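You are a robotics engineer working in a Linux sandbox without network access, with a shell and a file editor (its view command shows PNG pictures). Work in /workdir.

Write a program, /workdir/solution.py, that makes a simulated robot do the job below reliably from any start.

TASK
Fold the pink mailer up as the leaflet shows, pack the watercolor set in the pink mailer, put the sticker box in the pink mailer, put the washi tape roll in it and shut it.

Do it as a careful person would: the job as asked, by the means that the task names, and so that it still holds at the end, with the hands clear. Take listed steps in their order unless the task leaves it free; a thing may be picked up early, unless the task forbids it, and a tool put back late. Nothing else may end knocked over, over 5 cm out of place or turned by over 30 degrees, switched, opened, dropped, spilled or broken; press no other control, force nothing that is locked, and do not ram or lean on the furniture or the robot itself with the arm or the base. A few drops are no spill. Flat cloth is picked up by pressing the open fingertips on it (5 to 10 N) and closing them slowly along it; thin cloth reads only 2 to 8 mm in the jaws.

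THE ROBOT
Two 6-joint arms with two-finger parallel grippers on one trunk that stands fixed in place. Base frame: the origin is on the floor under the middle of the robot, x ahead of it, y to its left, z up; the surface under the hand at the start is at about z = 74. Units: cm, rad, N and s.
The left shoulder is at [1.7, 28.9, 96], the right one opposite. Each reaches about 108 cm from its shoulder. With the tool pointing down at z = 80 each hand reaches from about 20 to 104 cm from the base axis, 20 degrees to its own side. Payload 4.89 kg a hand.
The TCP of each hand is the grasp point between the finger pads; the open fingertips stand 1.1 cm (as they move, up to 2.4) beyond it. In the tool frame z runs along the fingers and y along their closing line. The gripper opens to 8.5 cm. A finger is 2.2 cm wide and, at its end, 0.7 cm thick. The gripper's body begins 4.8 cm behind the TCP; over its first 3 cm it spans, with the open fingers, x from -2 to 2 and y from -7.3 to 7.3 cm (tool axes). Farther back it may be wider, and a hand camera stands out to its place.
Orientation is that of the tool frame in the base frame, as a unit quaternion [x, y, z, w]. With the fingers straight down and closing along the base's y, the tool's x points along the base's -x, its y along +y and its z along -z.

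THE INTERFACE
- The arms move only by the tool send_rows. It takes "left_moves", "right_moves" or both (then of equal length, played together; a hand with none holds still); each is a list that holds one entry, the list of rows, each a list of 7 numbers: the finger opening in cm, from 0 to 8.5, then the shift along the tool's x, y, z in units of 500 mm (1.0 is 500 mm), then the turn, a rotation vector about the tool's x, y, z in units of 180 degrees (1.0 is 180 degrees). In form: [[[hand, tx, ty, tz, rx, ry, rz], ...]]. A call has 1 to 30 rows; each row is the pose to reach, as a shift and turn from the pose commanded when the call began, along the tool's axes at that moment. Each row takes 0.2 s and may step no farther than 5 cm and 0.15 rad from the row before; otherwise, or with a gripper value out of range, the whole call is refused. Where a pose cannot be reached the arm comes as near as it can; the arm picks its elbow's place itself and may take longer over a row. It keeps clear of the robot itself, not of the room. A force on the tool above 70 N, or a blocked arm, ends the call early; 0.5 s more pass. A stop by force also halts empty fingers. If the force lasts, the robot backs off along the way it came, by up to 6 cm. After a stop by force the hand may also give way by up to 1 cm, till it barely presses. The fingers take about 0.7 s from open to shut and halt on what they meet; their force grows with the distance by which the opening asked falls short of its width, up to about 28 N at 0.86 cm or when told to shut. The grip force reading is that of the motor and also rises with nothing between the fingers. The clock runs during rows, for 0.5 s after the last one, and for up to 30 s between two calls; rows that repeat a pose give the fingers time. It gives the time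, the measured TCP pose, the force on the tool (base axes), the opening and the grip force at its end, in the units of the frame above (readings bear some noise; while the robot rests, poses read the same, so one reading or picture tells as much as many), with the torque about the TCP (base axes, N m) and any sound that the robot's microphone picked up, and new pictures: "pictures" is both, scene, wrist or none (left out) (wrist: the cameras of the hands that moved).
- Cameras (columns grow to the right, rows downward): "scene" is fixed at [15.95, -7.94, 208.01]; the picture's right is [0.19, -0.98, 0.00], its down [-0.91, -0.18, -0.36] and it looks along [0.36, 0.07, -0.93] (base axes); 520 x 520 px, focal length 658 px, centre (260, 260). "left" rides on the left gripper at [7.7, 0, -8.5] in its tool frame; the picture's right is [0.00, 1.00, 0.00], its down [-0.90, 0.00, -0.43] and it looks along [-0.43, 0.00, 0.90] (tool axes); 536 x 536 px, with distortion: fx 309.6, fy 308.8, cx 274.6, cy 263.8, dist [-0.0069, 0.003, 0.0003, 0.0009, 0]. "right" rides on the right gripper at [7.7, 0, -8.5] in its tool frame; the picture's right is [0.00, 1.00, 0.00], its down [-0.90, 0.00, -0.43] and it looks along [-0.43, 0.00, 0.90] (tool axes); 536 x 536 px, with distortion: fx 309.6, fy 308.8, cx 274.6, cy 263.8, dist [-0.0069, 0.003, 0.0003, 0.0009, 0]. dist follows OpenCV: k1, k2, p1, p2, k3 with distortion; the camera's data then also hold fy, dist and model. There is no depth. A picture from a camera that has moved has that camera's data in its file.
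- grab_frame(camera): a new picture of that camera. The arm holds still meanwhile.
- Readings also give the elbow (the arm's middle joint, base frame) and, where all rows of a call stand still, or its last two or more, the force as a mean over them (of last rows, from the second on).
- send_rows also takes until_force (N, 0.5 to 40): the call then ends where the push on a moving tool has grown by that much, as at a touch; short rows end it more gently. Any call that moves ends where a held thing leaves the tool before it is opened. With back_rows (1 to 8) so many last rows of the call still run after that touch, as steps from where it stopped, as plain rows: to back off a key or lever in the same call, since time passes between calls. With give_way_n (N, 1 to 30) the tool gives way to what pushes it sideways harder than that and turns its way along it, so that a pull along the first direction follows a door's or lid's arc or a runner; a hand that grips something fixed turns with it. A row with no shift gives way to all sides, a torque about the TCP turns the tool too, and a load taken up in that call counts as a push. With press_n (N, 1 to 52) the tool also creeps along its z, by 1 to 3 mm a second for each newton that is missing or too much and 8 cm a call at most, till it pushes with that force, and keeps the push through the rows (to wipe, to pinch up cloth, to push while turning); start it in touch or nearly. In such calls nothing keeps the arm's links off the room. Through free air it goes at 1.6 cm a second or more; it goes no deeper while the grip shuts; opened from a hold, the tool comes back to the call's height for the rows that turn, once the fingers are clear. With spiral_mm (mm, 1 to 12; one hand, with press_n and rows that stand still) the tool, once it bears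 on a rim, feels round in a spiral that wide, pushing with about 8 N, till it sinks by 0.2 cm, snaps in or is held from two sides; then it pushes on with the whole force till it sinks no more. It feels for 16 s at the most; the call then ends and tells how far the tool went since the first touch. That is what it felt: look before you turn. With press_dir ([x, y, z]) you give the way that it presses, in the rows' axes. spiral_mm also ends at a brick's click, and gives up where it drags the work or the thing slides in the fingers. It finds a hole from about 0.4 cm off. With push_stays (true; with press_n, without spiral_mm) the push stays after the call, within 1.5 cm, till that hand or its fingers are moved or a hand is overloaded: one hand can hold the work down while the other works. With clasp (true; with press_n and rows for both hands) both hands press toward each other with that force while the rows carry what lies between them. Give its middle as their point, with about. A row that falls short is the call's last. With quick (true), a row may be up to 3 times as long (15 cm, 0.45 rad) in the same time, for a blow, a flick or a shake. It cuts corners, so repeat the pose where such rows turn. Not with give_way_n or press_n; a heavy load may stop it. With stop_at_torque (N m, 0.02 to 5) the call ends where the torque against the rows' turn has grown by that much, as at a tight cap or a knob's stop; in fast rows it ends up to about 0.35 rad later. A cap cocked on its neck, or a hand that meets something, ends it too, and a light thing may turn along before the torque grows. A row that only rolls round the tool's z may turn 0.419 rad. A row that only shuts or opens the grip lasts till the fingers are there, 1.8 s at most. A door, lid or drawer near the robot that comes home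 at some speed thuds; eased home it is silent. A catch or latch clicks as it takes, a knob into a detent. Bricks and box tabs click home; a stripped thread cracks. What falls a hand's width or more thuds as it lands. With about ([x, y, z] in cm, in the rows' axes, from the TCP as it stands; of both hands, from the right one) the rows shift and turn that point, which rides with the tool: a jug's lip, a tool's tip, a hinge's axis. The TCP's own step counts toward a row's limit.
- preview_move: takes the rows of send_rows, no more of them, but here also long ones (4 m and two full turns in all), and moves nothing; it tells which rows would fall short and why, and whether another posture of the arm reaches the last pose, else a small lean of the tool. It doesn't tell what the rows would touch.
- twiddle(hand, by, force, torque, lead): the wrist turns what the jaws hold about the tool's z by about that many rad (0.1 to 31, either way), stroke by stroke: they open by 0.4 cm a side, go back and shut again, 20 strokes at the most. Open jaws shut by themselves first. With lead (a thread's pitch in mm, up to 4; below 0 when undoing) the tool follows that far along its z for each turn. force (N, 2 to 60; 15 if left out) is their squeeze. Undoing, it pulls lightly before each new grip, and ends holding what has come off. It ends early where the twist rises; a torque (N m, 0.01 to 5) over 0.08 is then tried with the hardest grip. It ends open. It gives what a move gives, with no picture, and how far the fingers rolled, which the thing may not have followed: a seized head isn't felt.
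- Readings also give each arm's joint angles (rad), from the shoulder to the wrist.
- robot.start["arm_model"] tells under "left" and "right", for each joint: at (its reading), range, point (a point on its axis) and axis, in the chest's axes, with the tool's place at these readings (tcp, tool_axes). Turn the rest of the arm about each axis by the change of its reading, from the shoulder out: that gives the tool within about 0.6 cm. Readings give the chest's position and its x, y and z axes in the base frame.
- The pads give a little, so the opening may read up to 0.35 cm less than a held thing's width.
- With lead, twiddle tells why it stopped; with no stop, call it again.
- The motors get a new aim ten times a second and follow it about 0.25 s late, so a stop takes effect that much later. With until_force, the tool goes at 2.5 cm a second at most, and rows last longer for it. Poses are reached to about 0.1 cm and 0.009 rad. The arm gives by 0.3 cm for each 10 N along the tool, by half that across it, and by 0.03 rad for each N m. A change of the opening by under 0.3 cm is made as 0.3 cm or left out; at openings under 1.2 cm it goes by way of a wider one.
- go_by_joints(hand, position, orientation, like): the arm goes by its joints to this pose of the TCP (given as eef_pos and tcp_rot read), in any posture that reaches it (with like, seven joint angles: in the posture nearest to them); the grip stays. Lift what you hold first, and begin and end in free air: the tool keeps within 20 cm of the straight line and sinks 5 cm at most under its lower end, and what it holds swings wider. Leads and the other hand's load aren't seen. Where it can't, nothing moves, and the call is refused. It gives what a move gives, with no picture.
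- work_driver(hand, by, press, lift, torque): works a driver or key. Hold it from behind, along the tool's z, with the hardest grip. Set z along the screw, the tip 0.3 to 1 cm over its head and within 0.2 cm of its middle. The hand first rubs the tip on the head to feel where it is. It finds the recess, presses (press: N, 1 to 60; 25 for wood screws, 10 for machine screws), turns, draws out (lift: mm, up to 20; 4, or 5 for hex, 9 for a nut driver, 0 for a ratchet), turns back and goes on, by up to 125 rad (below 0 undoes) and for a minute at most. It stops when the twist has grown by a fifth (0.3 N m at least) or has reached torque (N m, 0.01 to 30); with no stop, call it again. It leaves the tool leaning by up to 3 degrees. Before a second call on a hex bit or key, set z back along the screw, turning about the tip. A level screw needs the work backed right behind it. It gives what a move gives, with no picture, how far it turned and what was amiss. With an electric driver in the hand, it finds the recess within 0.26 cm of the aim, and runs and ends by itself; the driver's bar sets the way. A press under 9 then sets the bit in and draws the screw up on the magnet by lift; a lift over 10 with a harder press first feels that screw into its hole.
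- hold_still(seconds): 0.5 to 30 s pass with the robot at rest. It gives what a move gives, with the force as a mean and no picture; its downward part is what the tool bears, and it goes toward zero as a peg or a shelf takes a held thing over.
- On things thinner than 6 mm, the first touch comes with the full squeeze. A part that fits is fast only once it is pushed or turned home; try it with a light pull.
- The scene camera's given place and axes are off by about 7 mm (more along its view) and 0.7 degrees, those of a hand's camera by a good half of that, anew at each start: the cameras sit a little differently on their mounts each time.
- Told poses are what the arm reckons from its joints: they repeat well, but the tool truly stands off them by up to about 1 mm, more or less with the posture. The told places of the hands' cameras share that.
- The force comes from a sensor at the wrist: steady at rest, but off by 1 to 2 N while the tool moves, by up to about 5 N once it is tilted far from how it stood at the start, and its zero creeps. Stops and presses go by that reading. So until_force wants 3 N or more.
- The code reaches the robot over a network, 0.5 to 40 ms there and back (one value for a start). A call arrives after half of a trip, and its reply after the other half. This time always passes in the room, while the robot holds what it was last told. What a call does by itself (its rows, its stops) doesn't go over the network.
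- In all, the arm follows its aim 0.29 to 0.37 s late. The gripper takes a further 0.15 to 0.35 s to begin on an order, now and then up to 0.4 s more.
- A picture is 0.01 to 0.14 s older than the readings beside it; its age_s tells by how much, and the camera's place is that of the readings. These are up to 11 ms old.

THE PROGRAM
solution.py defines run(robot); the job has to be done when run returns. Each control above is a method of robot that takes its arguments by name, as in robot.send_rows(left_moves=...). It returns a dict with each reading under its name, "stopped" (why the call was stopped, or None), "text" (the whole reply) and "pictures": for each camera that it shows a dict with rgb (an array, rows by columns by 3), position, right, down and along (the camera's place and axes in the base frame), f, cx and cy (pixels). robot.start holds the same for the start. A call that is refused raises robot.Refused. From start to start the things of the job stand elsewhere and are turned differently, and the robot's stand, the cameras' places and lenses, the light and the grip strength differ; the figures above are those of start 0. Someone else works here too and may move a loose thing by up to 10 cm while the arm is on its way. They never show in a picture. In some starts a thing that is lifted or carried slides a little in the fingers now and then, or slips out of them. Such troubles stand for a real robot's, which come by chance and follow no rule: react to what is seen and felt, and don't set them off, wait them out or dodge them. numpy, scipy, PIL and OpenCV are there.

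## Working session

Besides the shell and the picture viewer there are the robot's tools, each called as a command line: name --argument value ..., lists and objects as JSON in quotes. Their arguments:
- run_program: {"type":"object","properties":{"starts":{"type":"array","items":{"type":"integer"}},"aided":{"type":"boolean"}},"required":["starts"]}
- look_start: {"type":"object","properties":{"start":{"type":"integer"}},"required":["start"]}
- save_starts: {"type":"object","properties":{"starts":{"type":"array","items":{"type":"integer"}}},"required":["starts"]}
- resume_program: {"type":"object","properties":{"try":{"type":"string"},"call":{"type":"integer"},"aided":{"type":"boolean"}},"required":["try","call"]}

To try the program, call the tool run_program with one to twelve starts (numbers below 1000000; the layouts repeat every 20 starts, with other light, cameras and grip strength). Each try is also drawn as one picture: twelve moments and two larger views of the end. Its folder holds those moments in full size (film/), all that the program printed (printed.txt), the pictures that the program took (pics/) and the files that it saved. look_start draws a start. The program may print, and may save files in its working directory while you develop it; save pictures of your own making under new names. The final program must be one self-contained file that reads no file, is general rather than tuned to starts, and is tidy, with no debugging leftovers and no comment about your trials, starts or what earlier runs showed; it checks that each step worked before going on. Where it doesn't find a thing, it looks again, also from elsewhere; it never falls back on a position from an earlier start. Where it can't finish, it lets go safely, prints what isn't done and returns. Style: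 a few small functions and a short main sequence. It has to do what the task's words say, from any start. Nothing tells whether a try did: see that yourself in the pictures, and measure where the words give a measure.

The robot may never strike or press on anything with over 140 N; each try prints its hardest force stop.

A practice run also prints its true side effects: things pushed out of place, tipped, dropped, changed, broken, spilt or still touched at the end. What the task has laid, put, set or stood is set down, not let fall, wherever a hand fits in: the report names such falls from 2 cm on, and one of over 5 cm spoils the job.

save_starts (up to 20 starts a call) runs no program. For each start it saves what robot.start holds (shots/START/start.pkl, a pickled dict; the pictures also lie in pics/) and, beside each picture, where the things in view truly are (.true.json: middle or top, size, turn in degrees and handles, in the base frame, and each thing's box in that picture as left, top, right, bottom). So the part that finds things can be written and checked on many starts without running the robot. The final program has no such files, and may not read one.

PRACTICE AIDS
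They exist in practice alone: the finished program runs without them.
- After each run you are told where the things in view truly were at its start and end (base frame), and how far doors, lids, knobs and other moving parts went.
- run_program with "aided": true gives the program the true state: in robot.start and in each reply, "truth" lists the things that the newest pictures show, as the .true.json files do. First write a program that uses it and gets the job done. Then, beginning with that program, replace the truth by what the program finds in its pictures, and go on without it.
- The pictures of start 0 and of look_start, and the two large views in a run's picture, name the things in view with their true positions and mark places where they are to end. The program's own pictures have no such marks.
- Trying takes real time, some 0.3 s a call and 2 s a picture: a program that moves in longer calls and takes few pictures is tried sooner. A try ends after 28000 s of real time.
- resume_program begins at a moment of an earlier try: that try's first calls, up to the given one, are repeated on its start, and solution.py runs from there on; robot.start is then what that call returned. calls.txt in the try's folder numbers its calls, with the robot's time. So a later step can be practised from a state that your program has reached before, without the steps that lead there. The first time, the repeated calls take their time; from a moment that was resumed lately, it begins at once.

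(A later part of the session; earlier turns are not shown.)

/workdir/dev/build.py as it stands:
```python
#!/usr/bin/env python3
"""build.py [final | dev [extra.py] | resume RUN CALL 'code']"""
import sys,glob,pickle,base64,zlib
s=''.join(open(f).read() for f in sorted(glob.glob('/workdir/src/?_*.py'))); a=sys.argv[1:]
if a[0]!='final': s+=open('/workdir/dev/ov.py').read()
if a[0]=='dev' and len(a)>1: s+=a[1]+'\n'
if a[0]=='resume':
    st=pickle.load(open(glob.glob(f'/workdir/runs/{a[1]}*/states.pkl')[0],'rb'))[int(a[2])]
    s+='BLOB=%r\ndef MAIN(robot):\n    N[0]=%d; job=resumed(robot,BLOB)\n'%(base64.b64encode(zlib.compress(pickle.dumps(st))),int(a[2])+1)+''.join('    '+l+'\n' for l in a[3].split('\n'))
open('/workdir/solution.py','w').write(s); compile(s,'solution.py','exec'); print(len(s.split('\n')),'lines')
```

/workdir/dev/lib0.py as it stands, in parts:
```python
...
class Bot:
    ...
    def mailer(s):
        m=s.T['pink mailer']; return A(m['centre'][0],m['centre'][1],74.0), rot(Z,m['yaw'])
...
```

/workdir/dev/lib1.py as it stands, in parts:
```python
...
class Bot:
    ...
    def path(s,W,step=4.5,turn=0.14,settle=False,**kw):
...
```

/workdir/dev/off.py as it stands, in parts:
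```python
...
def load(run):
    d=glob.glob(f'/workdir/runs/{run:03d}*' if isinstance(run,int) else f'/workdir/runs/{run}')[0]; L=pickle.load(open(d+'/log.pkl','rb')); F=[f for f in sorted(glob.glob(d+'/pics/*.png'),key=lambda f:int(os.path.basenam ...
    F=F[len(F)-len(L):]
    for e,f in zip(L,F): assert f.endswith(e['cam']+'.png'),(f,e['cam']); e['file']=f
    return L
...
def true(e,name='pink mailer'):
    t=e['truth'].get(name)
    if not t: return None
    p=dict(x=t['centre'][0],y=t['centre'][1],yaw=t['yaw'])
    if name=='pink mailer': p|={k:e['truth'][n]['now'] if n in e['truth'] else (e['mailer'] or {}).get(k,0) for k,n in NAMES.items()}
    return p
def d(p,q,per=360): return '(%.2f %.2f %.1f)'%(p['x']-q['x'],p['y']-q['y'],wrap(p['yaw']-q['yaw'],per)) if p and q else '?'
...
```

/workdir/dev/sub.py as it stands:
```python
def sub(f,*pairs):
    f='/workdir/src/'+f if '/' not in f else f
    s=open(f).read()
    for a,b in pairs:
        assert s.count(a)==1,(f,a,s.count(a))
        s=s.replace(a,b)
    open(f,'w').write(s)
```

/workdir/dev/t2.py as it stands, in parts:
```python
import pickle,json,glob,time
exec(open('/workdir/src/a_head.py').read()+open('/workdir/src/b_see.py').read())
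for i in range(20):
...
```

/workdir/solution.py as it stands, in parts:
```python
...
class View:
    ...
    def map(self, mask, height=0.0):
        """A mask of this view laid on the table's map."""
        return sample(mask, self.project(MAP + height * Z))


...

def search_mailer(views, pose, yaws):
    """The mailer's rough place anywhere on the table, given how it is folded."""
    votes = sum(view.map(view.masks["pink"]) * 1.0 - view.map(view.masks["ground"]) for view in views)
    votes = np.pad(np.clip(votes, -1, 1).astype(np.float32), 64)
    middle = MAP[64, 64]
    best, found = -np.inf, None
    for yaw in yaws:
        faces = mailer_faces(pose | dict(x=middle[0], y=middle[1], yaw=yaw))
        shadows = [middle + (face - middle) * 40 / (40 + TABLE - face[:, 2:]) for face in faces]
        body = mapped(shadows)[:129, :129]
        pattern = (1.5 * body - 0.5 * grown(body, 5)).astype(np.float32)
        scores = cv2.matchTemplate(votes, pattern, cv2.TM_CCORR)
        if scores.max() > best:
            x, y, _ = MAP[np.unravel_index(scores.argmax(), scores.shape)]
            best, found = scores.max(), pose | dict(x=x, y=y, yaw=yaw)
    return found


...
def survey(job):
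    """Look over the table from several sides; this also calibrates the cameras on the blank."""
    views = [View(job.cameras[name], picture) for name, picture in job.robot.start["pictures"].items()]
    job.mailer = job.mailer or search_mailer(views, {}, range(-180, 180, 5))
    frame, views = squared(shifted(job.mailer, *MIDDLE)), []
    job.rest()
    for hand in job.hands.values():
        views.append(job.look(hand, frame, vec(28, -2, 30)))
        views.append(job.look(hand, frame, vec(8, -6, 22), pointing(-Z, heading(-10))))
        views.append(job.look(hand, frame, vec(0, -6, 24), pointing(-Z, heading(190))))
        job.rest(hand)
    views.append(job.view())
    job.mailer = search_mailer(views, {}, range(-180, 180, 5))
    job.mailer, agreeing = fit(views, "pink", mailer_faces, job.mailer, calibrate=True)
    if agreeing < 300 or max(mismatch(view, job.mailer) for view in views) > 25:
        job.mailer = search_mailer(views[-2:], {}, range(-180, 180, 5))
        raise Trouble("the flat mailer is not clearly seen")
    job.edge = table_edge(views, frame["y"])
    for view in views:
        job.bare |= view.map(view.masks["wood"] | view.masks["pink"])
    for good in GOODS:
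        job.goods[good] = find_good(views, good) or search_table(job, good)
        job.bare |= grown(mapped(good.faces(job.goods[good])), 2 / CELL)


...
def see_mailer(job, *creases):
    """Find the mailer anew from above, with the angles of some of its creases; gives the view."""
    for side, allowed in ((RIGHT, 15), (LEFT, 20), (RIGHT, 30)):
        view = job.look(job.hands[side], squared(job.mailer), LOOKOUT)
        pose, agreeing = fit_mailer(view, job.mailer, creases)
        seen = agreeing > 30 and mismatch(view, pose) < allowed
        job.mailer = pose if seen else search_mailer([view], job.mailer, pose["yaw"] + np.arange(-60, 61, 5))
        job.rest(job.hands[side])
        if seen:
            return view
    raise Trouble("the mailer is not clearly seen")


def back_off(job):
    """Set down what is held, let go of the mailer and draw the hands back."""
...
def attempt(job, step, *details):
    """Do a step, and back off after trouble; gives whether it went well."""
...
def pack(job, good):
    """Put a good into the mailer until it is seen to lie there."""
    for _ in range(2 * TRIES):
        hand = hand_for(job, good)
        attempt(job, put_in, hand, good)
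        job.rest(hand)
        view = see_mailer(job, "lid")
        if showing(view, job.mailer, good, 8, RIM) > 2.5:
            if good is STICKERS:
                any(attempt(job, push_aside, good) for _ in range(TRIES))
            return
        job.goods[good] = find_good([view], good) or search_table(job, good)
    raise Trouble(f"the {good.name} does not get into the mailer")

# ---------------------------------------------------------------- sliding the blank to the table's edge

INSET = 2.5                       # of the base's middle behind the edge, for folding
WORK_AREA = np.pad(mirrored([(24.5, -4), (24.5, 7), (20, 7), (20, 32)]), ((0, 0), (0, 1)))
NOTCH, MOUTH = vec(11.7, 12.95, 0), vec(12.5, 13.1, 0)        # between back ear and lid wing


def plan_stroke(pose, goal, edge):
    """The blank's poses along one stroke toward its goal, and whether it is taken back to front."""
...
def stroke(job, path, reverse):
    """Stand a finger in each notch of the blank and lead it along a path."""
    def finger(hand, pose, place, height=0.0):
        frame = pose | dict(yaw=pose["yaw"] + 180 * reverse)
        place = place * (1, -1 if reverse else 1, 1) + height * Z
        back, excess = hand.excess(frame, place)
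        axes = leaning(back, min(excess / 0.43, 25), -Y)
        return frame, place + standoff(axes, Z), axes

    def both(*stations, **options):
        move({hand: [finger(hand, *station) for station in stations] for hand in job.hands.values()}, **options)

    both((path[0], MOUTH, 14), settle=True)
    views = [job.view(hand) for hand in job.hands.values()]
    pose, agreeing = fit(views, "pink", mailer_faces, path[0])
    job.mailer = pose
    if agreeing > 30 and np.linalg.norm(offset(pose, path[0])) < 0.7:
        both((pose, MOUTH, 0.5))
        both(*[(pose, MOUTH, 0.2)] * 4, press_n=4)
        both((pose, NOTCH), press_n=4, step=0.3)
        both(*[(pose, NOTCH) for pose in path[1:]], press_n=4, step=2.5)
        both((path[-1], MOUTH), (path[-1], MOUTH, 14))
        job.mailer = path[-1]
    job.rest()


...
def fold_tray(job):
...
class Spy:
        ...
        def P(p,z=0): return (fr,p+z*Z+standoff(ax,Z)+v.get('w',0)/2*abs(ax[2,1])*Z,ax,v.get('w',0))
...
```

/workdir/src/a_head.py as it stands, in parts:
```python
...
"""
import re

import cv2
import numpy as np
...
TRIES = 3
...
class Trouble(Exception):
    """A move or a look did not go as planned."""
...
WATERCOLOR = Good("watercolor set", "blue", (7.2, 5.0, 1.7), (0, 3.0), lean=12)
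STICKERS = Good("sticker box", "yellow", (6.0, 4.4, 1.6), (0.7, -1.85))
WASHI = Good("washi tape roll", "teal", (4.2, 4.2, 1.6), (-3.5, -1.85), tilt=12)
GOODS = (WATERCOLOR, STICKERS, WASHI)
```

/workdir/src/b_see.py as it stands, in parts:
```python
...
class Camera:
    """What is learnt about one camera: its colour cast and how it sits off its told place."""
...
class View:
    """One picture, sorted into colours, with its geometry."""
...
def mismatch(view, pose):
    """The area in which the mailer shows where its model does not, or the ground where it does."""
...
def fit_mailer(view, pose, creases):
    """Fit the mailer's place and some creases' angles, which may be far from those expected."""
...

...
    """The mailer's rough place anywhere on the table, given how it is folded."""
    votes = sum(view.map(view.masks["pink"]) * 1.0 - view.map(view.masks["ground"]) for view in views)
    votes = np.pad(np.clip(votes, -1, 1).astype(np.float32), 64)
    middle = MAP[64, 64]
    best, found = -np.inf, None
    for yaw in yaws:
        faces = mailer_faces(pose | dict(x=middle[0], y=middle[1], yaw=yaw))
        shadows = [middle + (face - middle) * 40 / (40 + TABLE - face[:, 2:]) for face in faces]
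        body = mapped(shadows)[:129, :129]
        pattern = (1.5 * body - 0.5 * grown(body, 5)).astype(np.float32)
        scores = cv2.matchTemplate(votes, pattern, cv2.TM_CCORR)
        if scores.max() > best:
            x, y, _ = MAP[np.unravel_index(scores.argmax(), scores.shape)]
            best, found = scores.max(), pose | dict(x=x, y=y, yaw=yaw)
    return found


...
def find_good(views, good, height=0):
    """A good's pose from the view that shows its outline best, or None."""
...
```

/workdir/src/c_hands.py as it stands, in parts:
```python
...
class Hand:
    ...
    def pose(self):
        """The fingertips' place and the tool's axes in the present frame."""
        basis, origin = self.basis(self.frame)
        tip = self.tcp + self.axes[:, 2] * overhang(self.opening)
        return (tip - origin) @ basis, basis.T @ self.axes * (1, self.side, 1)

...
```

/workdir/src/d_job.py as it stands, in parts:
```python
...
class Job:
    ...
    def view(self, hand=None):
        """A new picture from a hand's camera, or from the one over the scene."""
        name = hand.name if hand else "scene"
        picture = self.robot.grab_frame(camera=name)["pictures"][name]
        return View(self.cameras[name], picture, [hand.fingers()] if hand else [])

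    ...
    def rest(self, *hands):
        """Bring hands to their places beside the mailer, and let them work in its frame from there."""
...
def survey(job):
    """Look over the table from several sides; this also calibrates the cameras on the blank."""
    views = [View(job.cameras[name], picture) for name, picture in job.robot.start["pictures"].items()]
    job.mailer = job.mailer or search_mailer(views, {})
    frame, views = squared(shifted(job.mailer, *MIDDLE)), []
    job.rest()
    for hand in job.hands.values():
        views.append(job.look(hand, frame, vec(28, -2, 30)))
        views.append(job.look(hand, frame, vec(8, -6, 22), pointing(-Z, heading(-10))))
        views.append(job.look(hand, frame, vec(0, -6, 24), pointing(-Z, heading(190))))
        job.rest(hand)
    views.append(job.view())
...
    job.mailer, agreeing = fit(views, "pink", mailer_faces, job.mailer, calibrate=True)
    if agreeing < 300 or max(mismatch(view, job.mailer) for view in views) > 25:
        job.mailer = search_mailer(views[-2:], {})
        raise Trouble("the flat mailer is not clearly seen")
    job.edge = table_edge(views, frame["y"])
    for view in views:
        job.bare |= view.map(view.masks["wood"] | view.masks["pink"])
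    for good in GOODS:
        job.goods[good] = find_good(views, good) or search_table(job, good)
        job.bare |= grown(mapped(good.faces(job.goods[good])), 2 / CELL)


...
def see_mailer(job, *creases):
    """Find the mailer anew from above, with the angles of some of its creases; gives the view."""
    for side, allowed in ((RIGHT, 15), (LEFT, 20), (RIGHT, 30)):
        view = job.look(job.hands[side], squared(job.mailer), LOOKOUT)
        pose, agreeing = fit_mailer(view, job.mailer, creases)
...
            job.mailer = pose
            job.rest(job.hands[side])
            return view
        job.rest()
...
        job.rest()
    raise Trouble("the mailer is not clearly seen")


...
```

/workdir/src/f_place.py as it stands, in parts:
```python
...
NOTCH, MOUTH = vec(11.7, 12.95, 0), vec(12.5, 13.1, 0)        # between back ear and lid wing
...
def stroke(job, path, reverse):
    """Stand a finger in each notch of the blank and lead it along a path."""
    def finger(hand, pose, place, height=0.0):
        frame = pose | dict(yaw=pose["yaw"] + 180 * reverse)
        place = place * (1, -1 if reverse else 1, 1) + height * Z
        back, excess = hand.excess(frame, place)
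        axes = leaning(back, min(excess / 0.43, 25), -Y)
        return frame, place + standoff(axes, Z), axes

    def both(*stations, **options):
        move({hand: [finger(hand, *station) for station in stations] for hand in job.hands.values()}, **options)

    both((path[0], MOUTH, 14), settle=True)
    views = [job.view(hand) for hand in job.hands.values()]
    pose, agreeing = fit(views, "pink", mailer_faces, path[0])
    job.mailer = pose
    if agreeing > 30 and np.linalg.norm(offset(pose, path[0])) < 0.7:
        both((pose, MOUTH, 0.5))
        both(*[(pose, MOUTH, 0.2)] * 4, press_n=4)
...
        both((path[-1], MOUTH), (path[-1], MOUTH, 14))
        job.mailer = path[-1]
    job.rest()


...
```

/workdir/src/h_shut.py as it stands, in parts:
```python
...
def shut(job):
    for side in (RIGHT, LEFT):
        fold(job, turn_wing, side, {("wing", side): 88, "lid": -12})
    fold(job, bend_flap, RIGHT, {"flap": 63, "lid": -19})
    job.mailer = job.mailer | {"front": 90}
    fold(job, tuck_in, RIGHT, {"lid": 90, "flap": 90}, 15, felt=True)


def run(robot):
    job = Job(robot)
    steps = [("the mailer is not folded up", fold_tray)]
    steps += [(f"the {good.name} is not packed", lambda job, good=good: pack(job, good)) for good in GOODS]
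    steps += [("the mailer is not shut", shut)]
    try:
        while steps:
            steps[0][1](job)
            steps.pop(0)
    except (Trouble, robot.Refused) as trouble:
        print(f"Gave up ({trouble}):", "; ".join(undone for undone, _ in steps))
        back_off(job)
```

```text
truly, at the start (base frame, cm): pink mailer middle [61.7, -9.4, 74.1], turned 61.0 degrees; watercolor set middle [56.9, 21.4, 74.8], turned -118.0 degrees; pink mailer inside top [61.4, -9.2, 74.3], turned 61.0 degrees; sticker box middle [74.6, -34.4, 74.8], turned -120.0 degrees; washi tape roll middle [56.0, -36.9, 74.8], turned 115.0 degrees; pink mailer left front ear middle [64.0, -23.2, 74.1], turned to -0.0 degrees (shut 90.0, open 0.0); pink mailer left inner wall middle [52.4, -26.2, 74.1], turned to 0.0 degrees (shut 90.0, open 0.0); pink mailer left wall top middle [54.1, -23.1, 74.1], turned to 0.0 degrees (shut 90.0, open 0.0); pink mailer left outer wall middle [55.8, -20.0, 74.1], turned to -0.0 degrees (shut 90.0, open 0.0); pink mailer right back ear middle [59.4, 4.5, 74.1], turned to 0.0 degrees (shut 90.0, open 0.0); pink mailer right lid wing middle [51.1, 8.0, 74.1], turned to 0.0 degrees (shut 90.0, open 0.0); pink mailer back wall middle [53.9, -5.1, 74.1], turned to -0.0 degrees (shut 90.0, open 0.0); pink mailer lid middle [46.3, -0.8, 74.1], turned to -0.0 degrees (shut 90.0, open 0.0); pink mailer right outer wall middle [67.6, 1.2, 74.1], turned to -0.0 degrees (shut 90.0, open 0.0); pink mailer front wall middle [69.5, -13.7, 74.1], turned to 0.0 degrees (shut 90.0, open 0.0); pink mailer right wall top middle [69.3, 4.4, 74.1], turned to 0.0 degrees (shut 90.0, open 0.0)
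truly, at the end (base frame, cm): pink mailer middle [61.7, -9.4, 74.1], turned 61.0 degrees; watercolor set middle [56.9, 21.4, 74.8], turned -118.0 degrees; pink mailer inside top [61.4, -9.2, 74.3], turned 61.0 degrees; sticker box middle [74.6, -34.4, 74.8], turned -120.0 degrees; washi tape roll middle [56.0, -36.9, 74.8], turned 115.0 degrees; pink mailer right lid wing middle [51.1, 8.0, 74.1], turned to 0.0 degrees (shut 90.0, open 0.0); cup lid middle [48.0, 34.0, 75.1], turned 90.0 degrees; cup lid middle [56.2, 34.0, 75.1], turned 90.0 degrees; pink mailer right back ear middle [59.4, 4.5, 74.1], turned to 0.0 degrees (shut 90.0, open 0.0); pink mailer tuck flap middle [38.9, 3.2, 74.1], turned to -0.0 degrees (shut 90.0, open 0.0); cup lid middle [64.4, 34.0, 75.1], turned 90.0 degrees; pink mailer lid middle [46.3, -0.8, 74.1], turned to -0.0 degrees (shut 90.0, open 0.0); poaching cup middle [48.0, 42.5, 75.8], turned -90.0 degrees; poaching cup middle [56.2, 42.5, 75.8], turned -90.0 degrees; pink mailer right inner wall middle [71.0, 7.4, 74.1], turned to 0.0 degrees (shut 90.0, open 0.0); pink mailer right wall top middle [69.3, 4.4, 74.1], turned to 0.0 degrees (shut 90.0, open 0.0)
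truly, parts that move: pink mailer left front ear turns from 90 (shut) to 0 (open) degrees: -0 at the start, -0 to -0 on the way, -0 at the end; pink mailer left inner wall turns from 90 (shut) to 0 (open) degrees: 0 at the start, 0 to 0 on the way, 0 at the end; pink mailer left wall top turns from 90 (shut) to 0 (open) degrees: 0 at the start, 0 to 0 on the way, 0 at the end; pink mailer left outer wall turns from 90 (shut) to 0 (open) degrees: -0 at the start, -0 to -0 on the way, -0 at the end; pink mailer right back ear turns from 90 (shut) to 0 (open) degrees: 0 at the start, 0 to 0 on the way, 0 at the end; pink mailer right lid wing turns from 90 (shut) to 0 (open) degrees: 0 at the start, 0 to 0 on the way, 0 at the end; pink mailer back wall turns from 90 (shut) to 0 (open) degrees: -0 at the start, -0 to -0 on the way, -0 at the end; pink mailer lid turns from 90 (shut) to 0 (open) degrees: -0 at the start, -0 to -0 on the way, -0 at the end
10 side12 X3.5 .0 .-1 .4 .15 .15
10 open3 .5 .6 .5 .5 .3 .3
10 give X2.4 X1.1 .4 .3 .3 X2.5
10 out25 .40 .22 .4 .0 .8 .26
end t0 calls 0 real 457 19:35

start 215: the program ran to its end; ended at 174 s after 104 calls; force stops 2, the hardest at 70 N; side effects: none; picture: runs/043_start215/film.png
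truly, at the start (base frame, cm): pink mailer middle [61.7, -9.4, 74.1], turned 61.0 degrees; watercolor set middle [56.9, 21.4, 74.8], turned -118.0 degrees; pink mailer inside top [61.4, -9.2, 74.3], turned 61.0 degrees; sticker box middle [74.6, -34.4, 74.8], turned -120.0 degrees; washi tape roll middle [56.0, -36.9, 74.8], turned 115.0 degrees; pink mailer right back ear middle [59.4, 4.5, 74.1], turned to 0.0 degrees (shut 90.0, open 0.0); pink mailer right outer wall middle [67.6, 1.2, 74.1], turned to -0.0 degrees (shut 90.0, open 0.0); pink mailer right wall top middle [69.3, 4.4, 74.1], turned to 0.0 degrees (shut 90.0, open 0.0); pink mailer right lid wing middle [51.1, 8.0, 74.1], turned to 0.0 degrees (shut 90.0, open 0.0); pink mailer right inner wall middle [71.0, 7.4, 74.1], turned to 0.0 degrees (shut 90.0, open 0.0); pink mailer back wall middle [53.9, -5.1, 74.1], turned to -0.0 degrees (shut 90.0, open 0.0); pink mailer left front ear middle [64.0, -23.2, 74.1], turned to -0.0 degrees (shut 90.0, open 0.0); pink mailer lid middle [46.3, -0.8, 74.1], turned to -0.0 degrees (shut 90.0, open 0.0); pink mailer right front ear middle [74.7, -4.0, 74.1], turned to -0.0 degrees (shut 90.0, open 0.0); pink mailer left inner wall middle [52.4, -26.2, 74.1], turned to 0.0 degrees (shut 90.0, open 0.0); pink mailer left wall top middle [54.1, -23.1, 74.1], turned to 0.0 degrees (shut 90.0, open 0.0)
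truly, at the end (base frame, cm): pink mailer middle [61.7, -9.4, 74.1], turned 61.0 degrees; watercolor set middle [56.9, 21.4, 74.8], turned -118.0 degrees; pink mailer inside top [61.4, -9.2, 74.3], turned 61.0 degrees; sticker box middle [74.6, -34.4, 74.8], turned -120.0 degrees; washi tape roll middle [56.0, -36.9, 74.8], turned 115.0 degrees; pink mailer right lid wing middle [51.1, 8.0, 74.1], turned to 0.0 degrees (shut 90.0, open 0.0); cup lid middle [48.0, 34.0, 75.1], turned 90.0 degrees; cup lid middle [56.2, 34.0, 75.1], turned 90.0 degrees; pink mailer right back ear middle [59.4, 4.5, 74.1], turned to 0.0 degrees (shut 90.0, open 0.0); pink mailer tuck flap middle [38.9, 3.2, 74.1], turned to -0.0 degrees (shut 90.0, open 0.0); cup lid middle [64.4, 34.0, 75.1], turned 90.0 degrees; pink mailer lid middle [46.3, -0.8, 74.1], turned to -0.0 degrees (shut 90.0, open 0.0); poaching cup middle [48.0, 42.5, 75.8], turned -90.0 degrees; poaching cup middle [56.2, 42.5, 75.8], turned -90.0 degrees; pink mailer right inner wall middle [71.0, 7.4, 74.1], turned to 0.0 degrees (shut 90.0, open 0.0); pink mailer back wall middle [53.9, -5.1, 74.1], turned to -0.0 degrees (shut 90.0, open 0.0)
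truly, parts that move: pink mailer right back ear turns from 90 (shut) to 0 (open) degrees: 0 at the start, 0 to 0 on the way, 0 at the end; pink mailer right outer wall turns from 90 (shut) to 0 (open) degrees: -0 at the start, -0 to -0 on the way, -0 at the end; pink mailer right wall top turns from 90 (shut) to 0 (open) degrees: 0 at the start, 0 to 0 on the way, 0 at the end; pink mailer right lid wing turns from 90 (shut) to 0 (open) degrees: 0 at the start, 0 to 0 on the way, 0 at the end; pink mailer right inner wall turns from 90 (shut) to 0 (open) degrees: 0 at the start, 0 to 0 on the way, 0 at the end; pink mailer back wall turns from 90 (shut) to 0 (open) degrees: -0 at the start, -0 to -0 on the way, -0 at the end; pink mailer left front ear turns from 90 (shut) to 0 (open) degrees: -0 at the start, -0 to -0 on the way, -0 at the end; pink mailer lid turns from 90 (shut) to 0 (open) degrees: -0 at the start, -0 to -0 on the way, -0 at the end
4 in25 .0 .0 .4 .27 .0 .0
4 slow .4 .0 .3 .4 .4 .4
4 open3 X1.4 .4 .3 .3 .5 X2.7
4 slow .4 .3 .4 .7 .3 .4
end t0 calls 0 real 603 19:35

start 235: the program ran to its end; ended at 126 s after 104 calls; force stops 4, the hardest at 70 N; side effects: none; picture: runs/043_start235/film.png
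truly, at the start (base frame, cm): pink mailer middle [61.7, -9.3, 74.1], turned 61.0 degrees; watercolor set middle [56.9, 21.4, 74.8], turned -118.0 degrees; pink mailer inside top [61.4, -9.2, 74.3], turned 61.0 degrees; sticker box middle [74.6, -34.4, 74.8], turned -120.0 degrees; washi tape roll middle [56.1, -36.9, 74.8], turned 115.0 degrees; pink mailer left inner wall middle [52.4, -26.2, 74.1], turned to 0.0 degrees (shut 90.0, open 0.0); pink mailer left wall top middle [54.1, -23.1, 74.1], turned to 0.0 degrees (shut 90.0, open 0.0); pink mailer right lid wing middle [51.1, 8.0, 74.1], turned to 0.0 degrees (shut 90.0, open 0.0); pink mailer right back ear middle [59.4, 4.5, 74.1], turned to 0.0 degrees (shut 90.0, open 0.0); pink mailer left outer wall middle [55.9, -19.9, 74.1], turned to -0.0 degrees (shut 90.0, open 0.0); pink mailer left front ear middle [64.1, -23.2, 74.1], turned to -0.0 degrees (shut 90.0, open 0.0); pink mailer lid middle [46.3, -0.8, 74.1], turned to -0.0 degrees (shut 90.0, open 0.0); pink mailer left back ear middle [48.7, -14.7, 74.1], turned to 0.0 degrees (shut 90.0, open 0.0); pink mailer back wall middle [53.9, -5.0, 74.1], turned to -0.0 degrees (shut 90.0, open 0.0); pink mailer right outer wall middle [67.6, 1.2, 74.1], turned to -0.0 degrees (shut 90.0, open 0.0); pink mailer right wall top middle [69.3, 4.4, 74.1], turned to 0.0 degrees (shut 90.0, open 0.0)
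truly, at the end (base frame, cm): pink mailer middle [61.7, -9.3, 74.1], turned 61.0 degrees; watercolor set middle [56.9, 21.4, 74.8], turned -118.0 degrees; pink mailer inside top [61.4, -9.2, 74.3], turned 61.0 degrees; sticker box middle [74.6, -34.4, 74.8], turned -120.0 degrees; washi tape roll middle [56.1, -36.9, 74.8], turned 115.0 degrees; pink mailer right lid wing middle [51.1, 8.0, 74.1], turned to 0.0 degrees (shut 90.0, open 0.0); cup lid middle [48.0, 34.0, 75.1], turned 90.0 degrees; pink mailer tuck flap middle [38.9, 3.2, 74.1], turned to -0.0 degrees (shut 90.0, open 0.0); cup lid middle [56.2, 34.0, 75.1], turned 90.0 degrees; pink mailer lid middle [46.3, -0.8, 74.1], turned to -0.0 degrees (shut 90.0, open 0.0); pink mailer right back ear middle [59.4, 4.5, 74.1], turned to 0.0 degrees (shut 90.0, open 0.0); poaching cup middle [48.0, 42.5, 75.8], turned -90.0 degrees; cup lid middle [64.4, 34.0, 75.1], turned 90.0 degrees; pink mailer back wall middle [53.9, -5.0, 74.1], turned to -0.0 degrees (shut 90.0, open 0.0); poaching cup middle [56.2, 42.5, 75.8], turned -90.0 degrees; pink mailer left inner wall middle [52.4, -26.2, 74.1], turned to 0.0 degrees (shut 90.0, open 0.0)
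truly, parts that move: pink mailer left inner wall turns from 90 (shut) to 0 (open) degrees: 0 at the start, 0 to 0 on the way, 0 at the end; pink mailer left wall top turns from 90 (shut) to 0 (open) degrees: 0 at the start, 0 to 0 on the way, 0 at the end; pink mailer right lid wing turns from 90 (shut) to 0 (open) degrees: 0 at the start, 0 to 0 on the way, 0 at the end; pink mailer right back ear turns from 90 (shut) to 0 (open) degrees: 0 at the start, 0 to 0 on the way, 0 at the end; pink mailer left outer wall turns from 90 (shut) to 0 (open) degrees: -0 at the start, -0 to -0 on the way, -0 at the end; pink mailer left front ear turns from 90 (shut) to 0 (open) degrees: -0 at the start, -0 to -0 on the way, -0 at the end; pink mailer lid turns from 90 (shut) to 0 (open) degrees: -0 at the start, -0 to -0 on the way, -0 at the end; pink mailer left back ear turns from 90 (shut) to 0 (open) degrees: 0 at the start, 0 to 0 on the way, 0 at the end
8 out12 X2.7 .15 .5 .0 .3 X3.7
8 p1 .2 .0 .0 .2 .-0 .1
8 open3 X1.5 .6 .3 .7 .4 X5.0
8 until m1 m0 .3 .4 .4 m1
end t0 calls 0 real 463 19:35
```

```bash
cd /workdir/dev
cat sub.py; python3 - <<'E'
exec(open('sub.py').read())
sub('f_place.py',('''        both((pose, NOTCH), press_n=4, step=0.3)
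        both(*[(pose, NOTCH) for pose in path[1:]], press_n=4, step=2.5)
''','''        both(*[(pose, NOTCH) for pose in (pose, *path[1:])], press_n=4, step=0.25)    # a fast finger may jam
'''))
sub('b_see.py',('def search_mailer(views, pose, yaws):','def search_mailer(views, pose, yaws=range(-180, 180, 5)):'))
sub('d_job.py',('job.mailer or search_mailer(views, {}, range(-180, 180, 5))','job.mailer or search_mailer(views, {})'),
('job.mailer = search_mailer(views, {}, range(-180, 180, 5))','job.mailer = search_mailer(views, {})'),
('search_mailer(views[-2:], {}, range(-180, 180, 5))','search_mailer(views[-2:], {})'),
('''        seen = agreeing > 30 and mismatch(view, pose) < allowed
        job.mailer = pose if seen else search_mailer([view], job.mailer, pose["yaw"] + np.arange(-60, 61, 5))
        job.rest(job.hands[side])
        if seen:
            return view
''','''        if agreeing > 30 and mismatch(view, pose) < allowed:
            job.mailer = pose
            job.rest(job.hands[side])
            return view
        job.rest()
        if "back" in job.mailer:
            job.mailer = search_mailer([view], job.mailer, job.mailer["yaw"] + np.arange(-60, 61, 5))
        else:                                 # the flat blank may have spun any way round
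            job.mailer = search_mailer([view, job.view()], job.mailer)
        job.rest()
'''))
E
python3 - <<'E'
exec(open('off.py').read())
L=load('041_start55')
for e in L:
    if e['call']>48 and 'see_mailer' in e['where']:
        v=view(e); t=true(e); p=search_mailer([v],{}); q,a=fit_mailer(v,p,()); print(e['call'],e['cam'],d(p,t),d(q,t),round(a),round(mismatch(v,q),1))
E
```

```text
def sub(f,*pairs):
    f='/workdir/src/'+f if '/' not in f else f
    s=open(f).read()
    for a,b in pairs:
        assert s.count(a)==1,(f,a,s.count(a))
        s=s.replace(a,b)
    open(f,'w').write(s)
56 right (0.20 -0.30 0.0) (0.07 -0.09 -0.6) 87 2.8
59 left (0.20 -0.30 0.0) (0.15 -0.03 -0.5) 104 1.5
71 right (-0.10 0.10 -1.0) (0.16 -0.06 -0.2) 104 2.0
88 right (0.20 0.70 -2.0) (0.11 -0.05 -0.4) 104 1.0
91 left (0.20 0.70 -2.0) (0.15 0.02 -0.3) 103 0.2
94 right (0.20 0.70 -2.0) (0.14 -0.09 -0.3) 100 0.5
104 right (0.20 0.70 -2.0) (0.12 -0.06 -0.4) 100 0.7
107 left (0.20 0.70 -2.0) (0.17 -0.04 -0.3) 101 0.3
110 right (0.20 0.70 -2.0) (0.14 -0.05 -0.4) 98 0.6
```

```bash
cd /workdir/dev; python3 - <<'E'
exec(open('sub.py').read())
sub('e_goods.py',('''            if good is STICKERS:
                any(attempt(job, push_aside, good) for _ in range(TRIES))
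            return
''','''            return
'''),
('''    raise Trouble(f"the {good.name} does not get into the mailer")
''','''    raise Trouble(f"the {good.name} does not get into the mailer")


def pack_washi(job):
    """Make room beside the sticker box, as far as that goes, and pack the roll there."""
    for _ in range(TRIES):
        if attempt(job, push_aside, STICKERS):
            break
    pack(job, WASHI)
'''))
sub('h_shut.py',('''    steps = [("the mailer is not folded up", fold_tray)]
    steps += [(f"the {good.name} is not packed", lambda job, good=good: pack(job, good)) for good in GOODS]
    steps += [("the mailer is not shut", shut)]
    try:
        while steps:
            steps[0][1](job)
            steps.pop(0)
    except (Trouble, robot.Refused) as trouble:
        print(f"Gave up ({trouble}):", "; ".join(undone for undone, _ in steps))
        back_off(job)
''','''    steps = {"folding the mailer up": lambda: fold_tray(job),
             "packing the watercolor set": lambda: pack(job, WATERCOLOR),
             "packing the sticker box": lambda: pack(job, STICKERS),
             "packing the washi tape roll": lambda: pack_washi(job),
             "shutting the mailer": lambda: shut(job)}
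    for number, step in enumerate(steps.values()):
        try:
            step()
        except (Trouble, robot.Refused) as trouble:
            print(f"Gave up, as {trouble}. Not done:", ", ".join(list(steps)[number:]))
            with suppress(Trouble, robot.Refused):
                back_off(job)
            return
'''),('''def run(robot):''','''# ---------------------------------------------------------------- the job

def run(robot):'''))
sub('a_head.py',('import re\n','import re\nfrom contextlib import suppress\n'))
E
./build.py final; python3 -m pyflakes ../solution.py 2>&1 | head; python3 - <<'E'
import ast,re,collections
s=open('/workdir/solution.py').read(); t=ast.parse(s)
names=[n.name for n in ast.walk(t) if isinstance(n,(ast.FunctionDef,ast.ClassDef))]+[x.id for n in t.body if isinstance(n,ast.Assign) for tg in n.targets for x in ast.walk(tg) if isinstance(x,ast.Name)]
print([n for n in names if len(re.findall(r'\b'+n+r'\b',s))<2], max(map(len,s.split('\n'))))
print(sorted(((n.end_lineno-n.lineno+1,n.name) for n in ast.walk(t) if isinstance(n,ast.FunctionDef)),reverse=True)[:8])
E
timeout 550 python3 dry2.py 15,6,1,4 slide 2>&1 | tail -20
```

```text
1220 lines
python3.13: No module named pyflakes
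['run'] 118
[(27, 'fit'), (25, 'cut_pattern'), (24, 'roll_over'), (23, 'survey'), (23, 'stroke'), (23, 'pick'), (22, 'move'), (21, 'tuck_in')]
== layout 15
0 ['watercolor set']
time 126 calls 49
== layout 6
0 ['watercolor set']
time 132 calls 50
== layout 1
0 ['sticker box']
time 133 calls 50
== layout 4
0 ['washi tape roll']
time 87 calls 38
```

save_starts --starts '[500,501,502,503,504,505,506,507,508,509,510,511,512,513,514,515,516,517,518,519]'

```text
shots/500: start.pkl, pics/000_scene.true.json, pics/000_right.true.json, pics/000_left.true.json
shots/501: start.pkl, pics/000_scene.true.json, pics/000_right.true.json, pics/000_left.true.json
shots/502: start.pkl, pics/000_scene.true.json, pics/000_right.true.json, pics/000_left.true.json
shots/503: start.pkl, pics/000_scene.true.json, pics/000_right.true.json, pics/000_left.true.json
shots/504: start.pkl, pics/000_scene.true.json, pics/000_right.true.json, pics/000_left.true.json
shots/505: start.pkl, pics/000_scene.true.json, pics/000_right.true.json, pics/000_left.true.json
shots/506: start.pkl, pics/000_scene.true.json, pics/000_right.true.json, pics/000_left.true.json
shots/507: start.pkl, pics/000_scene.true.json, pics/000_right.true.json, pics/000_left.true.json
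shots/508: start.pkl, pics/000_scene.true.json, pics/000_right.true.json, pics/000_left.true.json
shots/509: start.pkl, pics/000_scene.true.json, pics/000_right.true.json, pics/000_left.true.json
shots/510: start.pkl, pics/000_scene.true.json, pics/000_right.true.json, pics/000_left.true.json
shots/511: start.pkl, pics/000_scene.true.json, pics/000_right.true.json, pics/000_left.true.json
shots/512: start.pkl, pics/000_scene.true.json, pics/000_right.true.json, pics/000_left.true.json
shots/513: start.pkl, pics/000_scene.true.json, pics/000_right.true.json, pics/000_left.true.json
shots/514: start.pkl, pics/000_scene.true.json, pics/000_right.true.json, pics/000_left.true.json
shots/515: start.pkl, pics/000_scene.true.json, pics/000_right.true.json, pics/000_left.true.json
shots/516: start.pkl, pics/000_scene.true.json, pics/000_right.true.json, pics/000_left.true.json
shots/517: start.pkl, pics/000_scene.true.json, pics/000_right.true.json, pics/000_left.true.json
shots/518: start.pkl, pics/000_scene.true.json, pics/000_right.true.json, pics/000_left.true.json
shots/519: start.pkl, pics/000_scene.true.json, pics/000_right.true.json, pics/000_left.true.json
```

```bash
cd /workdir/dev; cat > chk0.py <<'E'
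exec(open('off.py').read())
import sys
for s in range(int(sys.argv[1]),int(sys.argv[2])):
    st=pickle.load(open(f'/workdir/shots/{s}/start.pkl','rb')); P=st['pictures']; C={n:Camera(p) for n,p in P.items()}; V={n:View(C[n],p) for n,p in P.items()}
    t=json.load(open(f'/workdir/shots/{s}/pics/000_scene.true.json')); t=t if isinstance(t,list) else t['things']; T={x['name']:x for x in t}
    tp=lambda n: dict(x=T[n]['centre'][0],y=T[n]['centre'][1],yaw=T[n]['yaw']) if n in T else None
    m=search_mailer(list(V.values()),{})
    print(s,d(m,tp('pink mailer')),*['%s%.2f/%.2f/%.1f w%.2f'%(n[0],*C[n].wood,V[n].masks['wood'].mean()) for n in P],''.join('+' if find_good(list(V.values()),g) else '-' for g in GOODS))
E
python3 chk0.py 500 520
```

```text
500 (0.70 0.30 3.0) s0.25/-0.38/5.0 w0.27 r0.19/-0.33/5.1 w0.54 l0.23/-0.36/5.0 w0.39 +++
501 (0.60 0.00 0.0) s0.20/-0.37/4.9 w0.31 r0.25/-0.37/4.9 w0.37 l0.21/-0.36/4.9 w0.30 +++
502 (0.50 -0.30 0.0) s0.23/-0.37/5.0 w0.32 r0.22/-0.38/5.2 w0.32 l0.28/-0.40/5.0 w0.33 +++
503 (-0.30 0.40 -1.0) s0.20/-0.30/4.9 w0.28 r0.21/-0.33/4.9 w0.60 l0.18/-0.30/5.0 w0.41 +++
504 (0.00 0.30 -2.0) s0.24/-0.37/4.8 w0.29 r0.24/-0.34/5.0 w0.60 l0.26/-0.38/4.8 w0.40 +++
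505 (-0.40 0.20 1.0) s0.28/-0.39/4.8 w0.30 r0.28/-0.38/4.9 w0.28 l0.28/-0.41/4.7 w0.40 +++
506 (-0.20 -0.20 1.0) s0.27/-0.41/4.8 w0.29 r0.21/-0.36/4.9 w0.41 l0.22/-0.36/4.9 w0.50 +++
507 (0.70 0.90 -1.0) s0.24/-0.37/4.8 w0.25 r0.27/-0.38/4.8 w0.52 l0.26/-0.40/4.8 w0.35 +++
508 (1.10 -0.60 -1.0) s0.30/-0.36/5.1 w0.39 r0.21/-0.32/5.1 w0.36 l0.26/-0.35/5.2 w0.29 +++
509 (0.60 0.20 0.0) s0.30/-0.41/4.7 w0.33 r0.30/-0.38/4.9 w0.38 l0.25/-0.37/4.8 w0.34 +++
510 (0.30 -0.50 1.0) s0.28/-0.38/4.8 w0.27 r0.25/-0.37/4.9 w0.40 l0.34/-0.44/4.9 w0.36 +++
511 (0.50 0.00 -2.0) s0.31/-0.39/5.0 w0.37 r0.28/-0.36/5.0 w0.39 l0.28/-0.37/4.9 w0.44 +++
512 (0.00 0.60 0.0) s0.26/-0.38/4.9 w0.26 r0.24/-0.33/4.9 w0.37 l0.22/-0.37/4.9 w0.46 +++
513 (0.10 0.70 -2.0) s0.26/-0.38/5.1 w0.35 r0.29/-0.38/5.0 w0.59 l0.25/-0.37/4.9 w0.28 +++
514 (-0.10 0.40 -1.0) s0.26/-0.42/4.8 w0.34 r0.26/-0.41/4.9 w0.45 l0.24/-0.40/4.8 w0.44 +++
515 (-0.20 -0.10 -1.0) s0.26/-0.39/4.9 w0.28 r0.29/-0.37/4.9 w0.48 l0.28/-0.38/4.8 w0.38 +++
516 (0.00 0.80 -2.0) s0.23/-0.38/5.1 w0.24 r0.27/-0.37/5.1 w0.54 l0.28/-0.41/4.9 w0.36 +++
517 (0.00 0.20 0.0) s0.28/-0.38/4.8 w0.31 r0.27/-0.36/4.8 w0.57 l0.21/-0.36/4.9 w0.38 +++
518 (0.30 -0.30 1.0) s0.21/-0.32/5.1 w0.30 r0.24/-0.33/5.0 w0.57 l0.25/-0.33/5.0 w0.40 +++
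519 (-0.40 -0.20 -2.0) s0.30/-0.38/4.8 w0.27 r0.28/-0.39/4.8 w0.58 l0.29/-0.39/4.6 w0.43 +++
```

run_program --starts '[106,126,255,275,101,100,103,105,109,112,117,119]' --aided false

```text
start 106: the program ran to its end; ended at 753 s after 323 calls; force stops 0; side effects: none; picture: runs/045_start106/film.png
truly, at the start (base frame, cm): pink mailer middle [59.2, -10.8, 74.1], turned 134.0 degrees; watercolor set middle [70.1, 12.2, 74.8], turned 26.0 degrees; pink mailer inside top [58.9, -11.1, 74.3], turned 134.0 degrees; sticker box middle [80.5, -39.0, 74.8], turned -121.0 degrees; washi tape roll middle [49.5, -51.4, 74.8], turned -149.0 degrees; pink mailer right front ear middle [57.8, 3.2, 74.1], turned to -0.0 degrees (shut 90.0, open 0.0); pink mailer front wall middle [65.6, -4.6, 74.1], turned to 0.0 degrees (shut 90.0, open 0.0); pink mailer right outer wall middle [50.8, -2.2, 74.1], turned to -0.0 degrees (shut 90.0, open 0.0); pink mailer right wall top middle [48.3, 0.4, 74.1], turned to 0.0 degrees (shut 90.0, open 0.0); pink mailer right inner wall middle [45.8, 2.9, 74.1], turned to 0.0 degrees (shut 90.0, open 0.0); pink mailer left lid wing middle [53.6, -30.4, 74.1], turned to 0.0 degrees (shut 90.0, open 0.0); pink mailer right back ear middle [45.2, -9.1, 74.1], turned to 0.0 degrees (shut 90.0, open 0.0); pink mailer left front ear middle [73.2, -12.6, 74.1], turned to -0.0 degrees (shut 90.0, open 0.0); cup lid middle [64.4, 29.0, 75.1], turned 90.0 degrees; pink mailer left back ear middle [60.6, -24.8, 74.1], turned to 0.0 degrees (shut 90.0, open 0.0); cup lid middle [56.2, 29.0, 75.1], turned 90.0 degrees
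truly, at the end (base frame, cm): pink mailer middle [53.7, 0.9, 74.1], turned -90.0 degrees; watercolor set middle [56.5, 0.8, 75.1], turned 90.0 degrees; pink mailer inside top [54.1, 0.9, 74.3], turned -90.0 degrees; pink mailer left wall top middle [53.7, 9.4, 80.7], turned to 86.8 degrees (shut 90.0, open 0.0); pink mailer right wall top middle [53.7, -7.7, 80.7], turned to 88.3 degrees (shut 90.0, open 0.0); cup lid middle [56.2, 29.0, 75.1], turned 90.0 degrees; cup lid middle [48.0, 29.0, 75.1], turned 90.0 degrees; poaching cup middle [56.2, 37.5, 75.8], turned -90.0 degrees; cup lid middle [64.4, 29.0, 75.1], turned 90.0 degrees; pink mailer left outer wall middle [53.7, 9.7, 77.4], turned to 89.6 degrees (shut 90.0, open 0.0); poaching cup middle [48.0, 37.5, 75.8], turned -90.0 degrees; pink mailer right outer wall middle [53.7, -8.0, 77.4], turned to 89.6 degrees (shut 90.0, open 0.0); pink mailer left lid wing middle [53.9, 8.5, 78.0], turned to 91.6 degrees (shut 90.0, open 0.0); pink mailer right lid wing middle [53.8, -6.8, 78.0], turned to 91.0 degrees (shut 90.0, open 0.0); pink mailer left inner wall middle [53.7, 9.0, 77.5], turned to 92.5 degrees (shut 90.0, open 0.0); pink mailer right inner wall middle [53.7, -7.3, 77.5], turned to 91.0 degrees (shut 90.0, open 0.0)
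truly, parts that move: pink mailer right front ear turns from 90 (shut) to 0 (open) degrees: -0 at the start, -27.9 to 160.3 on the way, 89.5 at the end; pink mailer front wall turns from 90 (shut) to 0 (open) degrees: 0 at the start, -0.5 to 147.1 on the way, 89.4 at the end; pink mailer right outer wall turns from 90 (shut) to 0 (open) degrees: -0 at the start, -0 to 90.4 on the way, 89.6 at the end; pink mailer right wall top turns from 90 (shut) to 0 (open) degrees: 0 at the start, 0 to 99.2 on the way, 88.3 at the end; pink mailer right inner wall turns from 90 (shut) to 0 (open) degrees: 0 at the start, 0 to 109.9 on the way, 91 at the end; pink mailer left lid wing turns from 90 (shut) to 0 (open) degrees: 0 at the start, 0 to 158.7 on the way, 91.6 at the end; pink mailer right back ear turns from 90 (shut) to 0 (open) degrees: 0 at the start, -15.3 to 158.5 on the way, 89.5 at the end; pink mailer left front ear turns from 90 (shut) to 0 (open) degrees: -0 at the start, -27.9 to 160.7 on the way, 89.7 at the end

start 126: the program ran to its end; ended at 261 s after 121 calls; force stops 0; side effects: fm box on the floor; picture: runs/045_start126/film.png
truly, at the start (base frame, cm): pink mailer middle [59.2, -10.8, 74.1], turned 134.0 degrees; watercolor set middle [70.1, 12.2, 74.8], turned 26.0 degrees; pink mailer inside top [58.9, -11.1, 74.3], turned 134.0 degrees; sticker box middle [80.5, -39.0, 74.8], turned -121.0 degrees; washi tape roll middle [49.5, -51.4, 74.8], turned -149.0 degrees; pink mailer right front ear middle [57.8, 3.2, 74.1], turned to -0.0 degrees (shut 90.0, open 0.0); pink mailer right outer wall middle [50.8, -2.2, 74.1], turned to -0.0 degrees (shut 90.0, open 0.0); pink mailer right wall top middle [48.3, 0.4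, 74.1], turned to 0.0 degrees (shut 90.0, open 0.0); pink mailer left lid wing middle [53.6, -30.4, 74.1], turned to 0.0 degrees (shut 90.0, open 0.0); pink mailer right inner wall middle [45.8, 2.9, 74.1], turned to 0.0 degrees (shut 90.0, open 0.0); pink mailer front wall middle [65.6, -4.6, 74.1], turned to 0.0 degrees (shut 90.0, open 0.0); pink mailer right back ear middle [45.2, -9.1, 74.1], turned to 0.0 degrees (shut 90.0, open 0.0); pink mailer left back ear middle [60.6, -24.8, 74.1], turned to 0.0 degrees (shut 90.0, open 0.0); pink mailer tuck flap middle [40.6, -29.0, 74.1], turned to -0.0 degrees (shut 90.0, open 0.0); pink mailer lid middle [46.6, -23.1, 74.1], turned to -0.0 degrees (shut 90.0, open 0.0); pink mailer back wall middle [52.8, -17.1, 74.1], turned to -0.0 degrees (shut 90.0, open 0.0)
truly, at the end (base frame, cm): pink mailer middle [49.2, -12.4, 0.2], turned 22.0 degrees; watercolor set middle [81.5, 18.0, 74.8], turned 90.0 degrees; sticker box middle [80.5, -39.0, 74.8], turned -121.0 degrees; mailer leaflet middle [97.5, -20.5, 87.3], turned -89.0 degrees; cup lid middle [72.6, 29.0, 75.1], turned 90.0 degrees; cup lid middle [64.4, 29.0, 75.1], turned 90.0 degrees; cup lid middle [56.2, 29.0, 75.1], turned 90.0 degrees; yellow painting t-shirt middle [64.7, -73.0, 76.2], its own corners (two of the hem, then the upper outer ends) [[59.7, -75.3, 74.3], [65.1, -72.4, 74.2], [68.0, -79.2, 74.1], [60.3, -61.5, 74.1]], the middle of its top edge [69.3, -69.5, 74.2], 22% lying open
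truly, parts that move: pink mailer right front ear turns from 90 (shut) to 0 (open) degrees: -0 at the start, -0 to -0 on the way, 0 at the end; pink mailer right outer wall turns from 90 (shut) to 0 (open) degrees: -0 at the start, -0.3 to 0.3 on the way, -0.3 at the end; pink mailer right wall top turns from 90 (shut) to 0 (open) degrees: 0 at the start, 0 to 0 on the way, -0 at the end; pink mailer left lid wing turns from 90 (shut) to 0 (open) degrees: 0 at the start, 0 to 0 on the way, -0 at the end; pink mailer right inner wall turns from 90 (shut) to 0 (open) degrees: 0 at the start, 0 to 0 on the way, -0 at the end; pink mailer front wall turns from 90 (shut) to 0 (open) degrees: 0 at the start, -0.5 to 0 on the way, -0.4 at the end; pink mailer right back ear turns from 90 (shut) to 0 (open) degrees: 0 at the start, 0 to 0.5 on the way, 0.5 at the end; pink mailer left back ear turns from 90 (shut) to 0 (open) degrees: 0 at the start, -0.1 to 0.3 on the way, 0.3 at the end
trouble: stopped in row 3 (left hand): the arm was blocked (arm near the robot's body); the commanded pose is now the measured one
Gave up, as the mailer is not clearly seen. Not done: folding the mailer up, packing the watercolor set, packing the sticker box, packing the washi tape roll, shutting the mailer

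start 255: the program ran to its end; ended at 735 s after 323 calls; force stops 0; side effects: none; picture: runs/045_start255/film.png
truly, at the start (base frame, cm): pink mailer middle [61.7, -9.3, 74.1], turned 61.0 degrees; watercolor set middle [56.9, 21.4, 74.8], turned -118.0 degrees; pink mailer inside top [61.4, -9.2, 74.3], turned 61.0 degrees; sticker box middle [74.6, -34.4, 74.8], turned -120.0 degrees; washi tape roll middle [56.1, -36.9, 74.8], turned 115.0 degrees; pink mailer right inner wall middle [71.0, 7.5, 74.1], turned to 0.0 degrees (shut 90.0, open 0.0); pink mailer left inner wall middle [52.4, -26.2, 74.1], turned to 0.0 degrees (shut 90.0, open 0.0); cup lid middle [64.4, 34.0, 75.1], turned 90.0 degrees; pink mailer right wall top middle [69.3, 4.4, 74.1], turned to 0.0 degrees (shut 90.0, open 0.0); cup lid middle [72.6, 34.0, 75.1], turned 90.0 degrees; pink mailer right back ear middle [59.4, 4.5, 74.1], turned to 0.0 degrees (shut 90.0, open 0.0); pink mailer left wall top middle [54.1, -23.1, 74.1], turned to 0.0 degrees (shut 90.0, open 0.0); cup lid middle [56.2, 34.0, 75.1], turned 90.0 degrees; pink mailer right outer wall middle [67.6, 1.2, 74.1], turned to -0.0 degrees (shut 90.0, open 0.0); pink mailer right lid wing middle [51.1, 8.0, 74.1], turned to 0.0 degrees (shut 90.0, open 0.0); pink mailer left outer wall middle [55.9, -19.9, 74.1], turned to -0.0 degrees (shut 90.0, open 0.0)
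truly, at the end (base frame, cm): pink mailer middle [54.8, -2.5, 74.1], turned -93.0 degrees; watercolor set middle [57.7, -2.8, 75.1], turned -93.0 degrees; pink mailer inside top [55.2, -2.6, 74.3], turned -93.0 degrees; pink mailer left wall top middle [55.3, 6.0, 80.7], turned to 88.9 degrees (shut 90.0, open 0.0); pink mailer right wall top middle [54.3, -11.1, 80.7], turned to 88.8 degrees (shut 90.0, open 0.0); pink mailer right outer wall middle [54.3, -11.4, 77.4], turned to 89.6 degrees (shut 90.0, open 0.0); pink mailer left outer wall middle [55.3, 6.3, 77.4], turned to 89.6 degrees (shut 90.0, open 0.0); pink mailer right lid wing middle [54.5, -10.3, 78.0], turned to 89.7 degrees (shut 90.0, open 0.0); pink mailer left lid wing middle [55.4, 5.2, 78.0], turned to 89.5 degrees (shut 90.0, open 0.0); pink mailer left front ear middle [52.1, 6.1, 77.3], turned to 89.5 degrees (shut 90.0, open 0.0); pink mailer right inner wall middle [54.3, -10.7, 77.5], turned to 90.6 degrees (shut 90.0, open 0.0); pink mailer left inner wall middle [55.2, 5.6, 77.5], turned to 90.4 degrees (shut 90.0, open 0.0); cup lid middle [48.0, 34.0, 75.1], turned 90.0 degrees; pink mailer lid middle [54.8, -2.5, 80.4], turned to 91.5 degrees (shut 90.0, open 0.0); cup lid middle [72.6, 34.0, 75.1], turned 90.0 degrees; pink mailer back wall middle [60.4, -2.9, 77.4], turned to 90.9 degrees (shut 90.0, open 0.0)
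truly, parts that move: pink mailer right inner wall turns from 90 (shut) to 0 (open) degrees: 0 at the start, 0 to 110.4 on the way, 90.6 at the end; pink mailer left inner wall turns from 90 (shut) to 0 (open) degrees: 0 at the start, 0 to 110.5 on the way, 90.4 at the end; pink mailer right wall top turns from 90 (shut) to 0 (open) degrees: 0 at the start, 0 to 98.9 on the way, 88.8 at the end; pink mailer right back ear turns from 90 (shut) to 0 (open) degrees: 0 at the start, -14.6 to 157.6 on the way, 89.5 at the end; pink mailer left wall top turns from 90 (shut) to 0 (open) degrees: 0 at the start, 0 to 90.1 on the way, 88.9 at the end; pink mailer right outer wall turns from 90 (shut) to 0 (open) degrees: -0 at the start, -0 to 90.4 on the way, 89.6 at the end; pink mailer right lid wing turns from 90 (shut) to 0 (open) degrees: 0 at the start, 0 to 155.3 on the way, 89.7 at the end; pink mailer left outer wall turns from 90 (shut) to 0 (open) degrees: -0 at the start, -0 to 90.4 on the way, 89.6 at the end

start 275: the program ran to its end; ended at 785 s after 344 calls; force stops 0; side effects: none; picture: runs/045_start275/film.png
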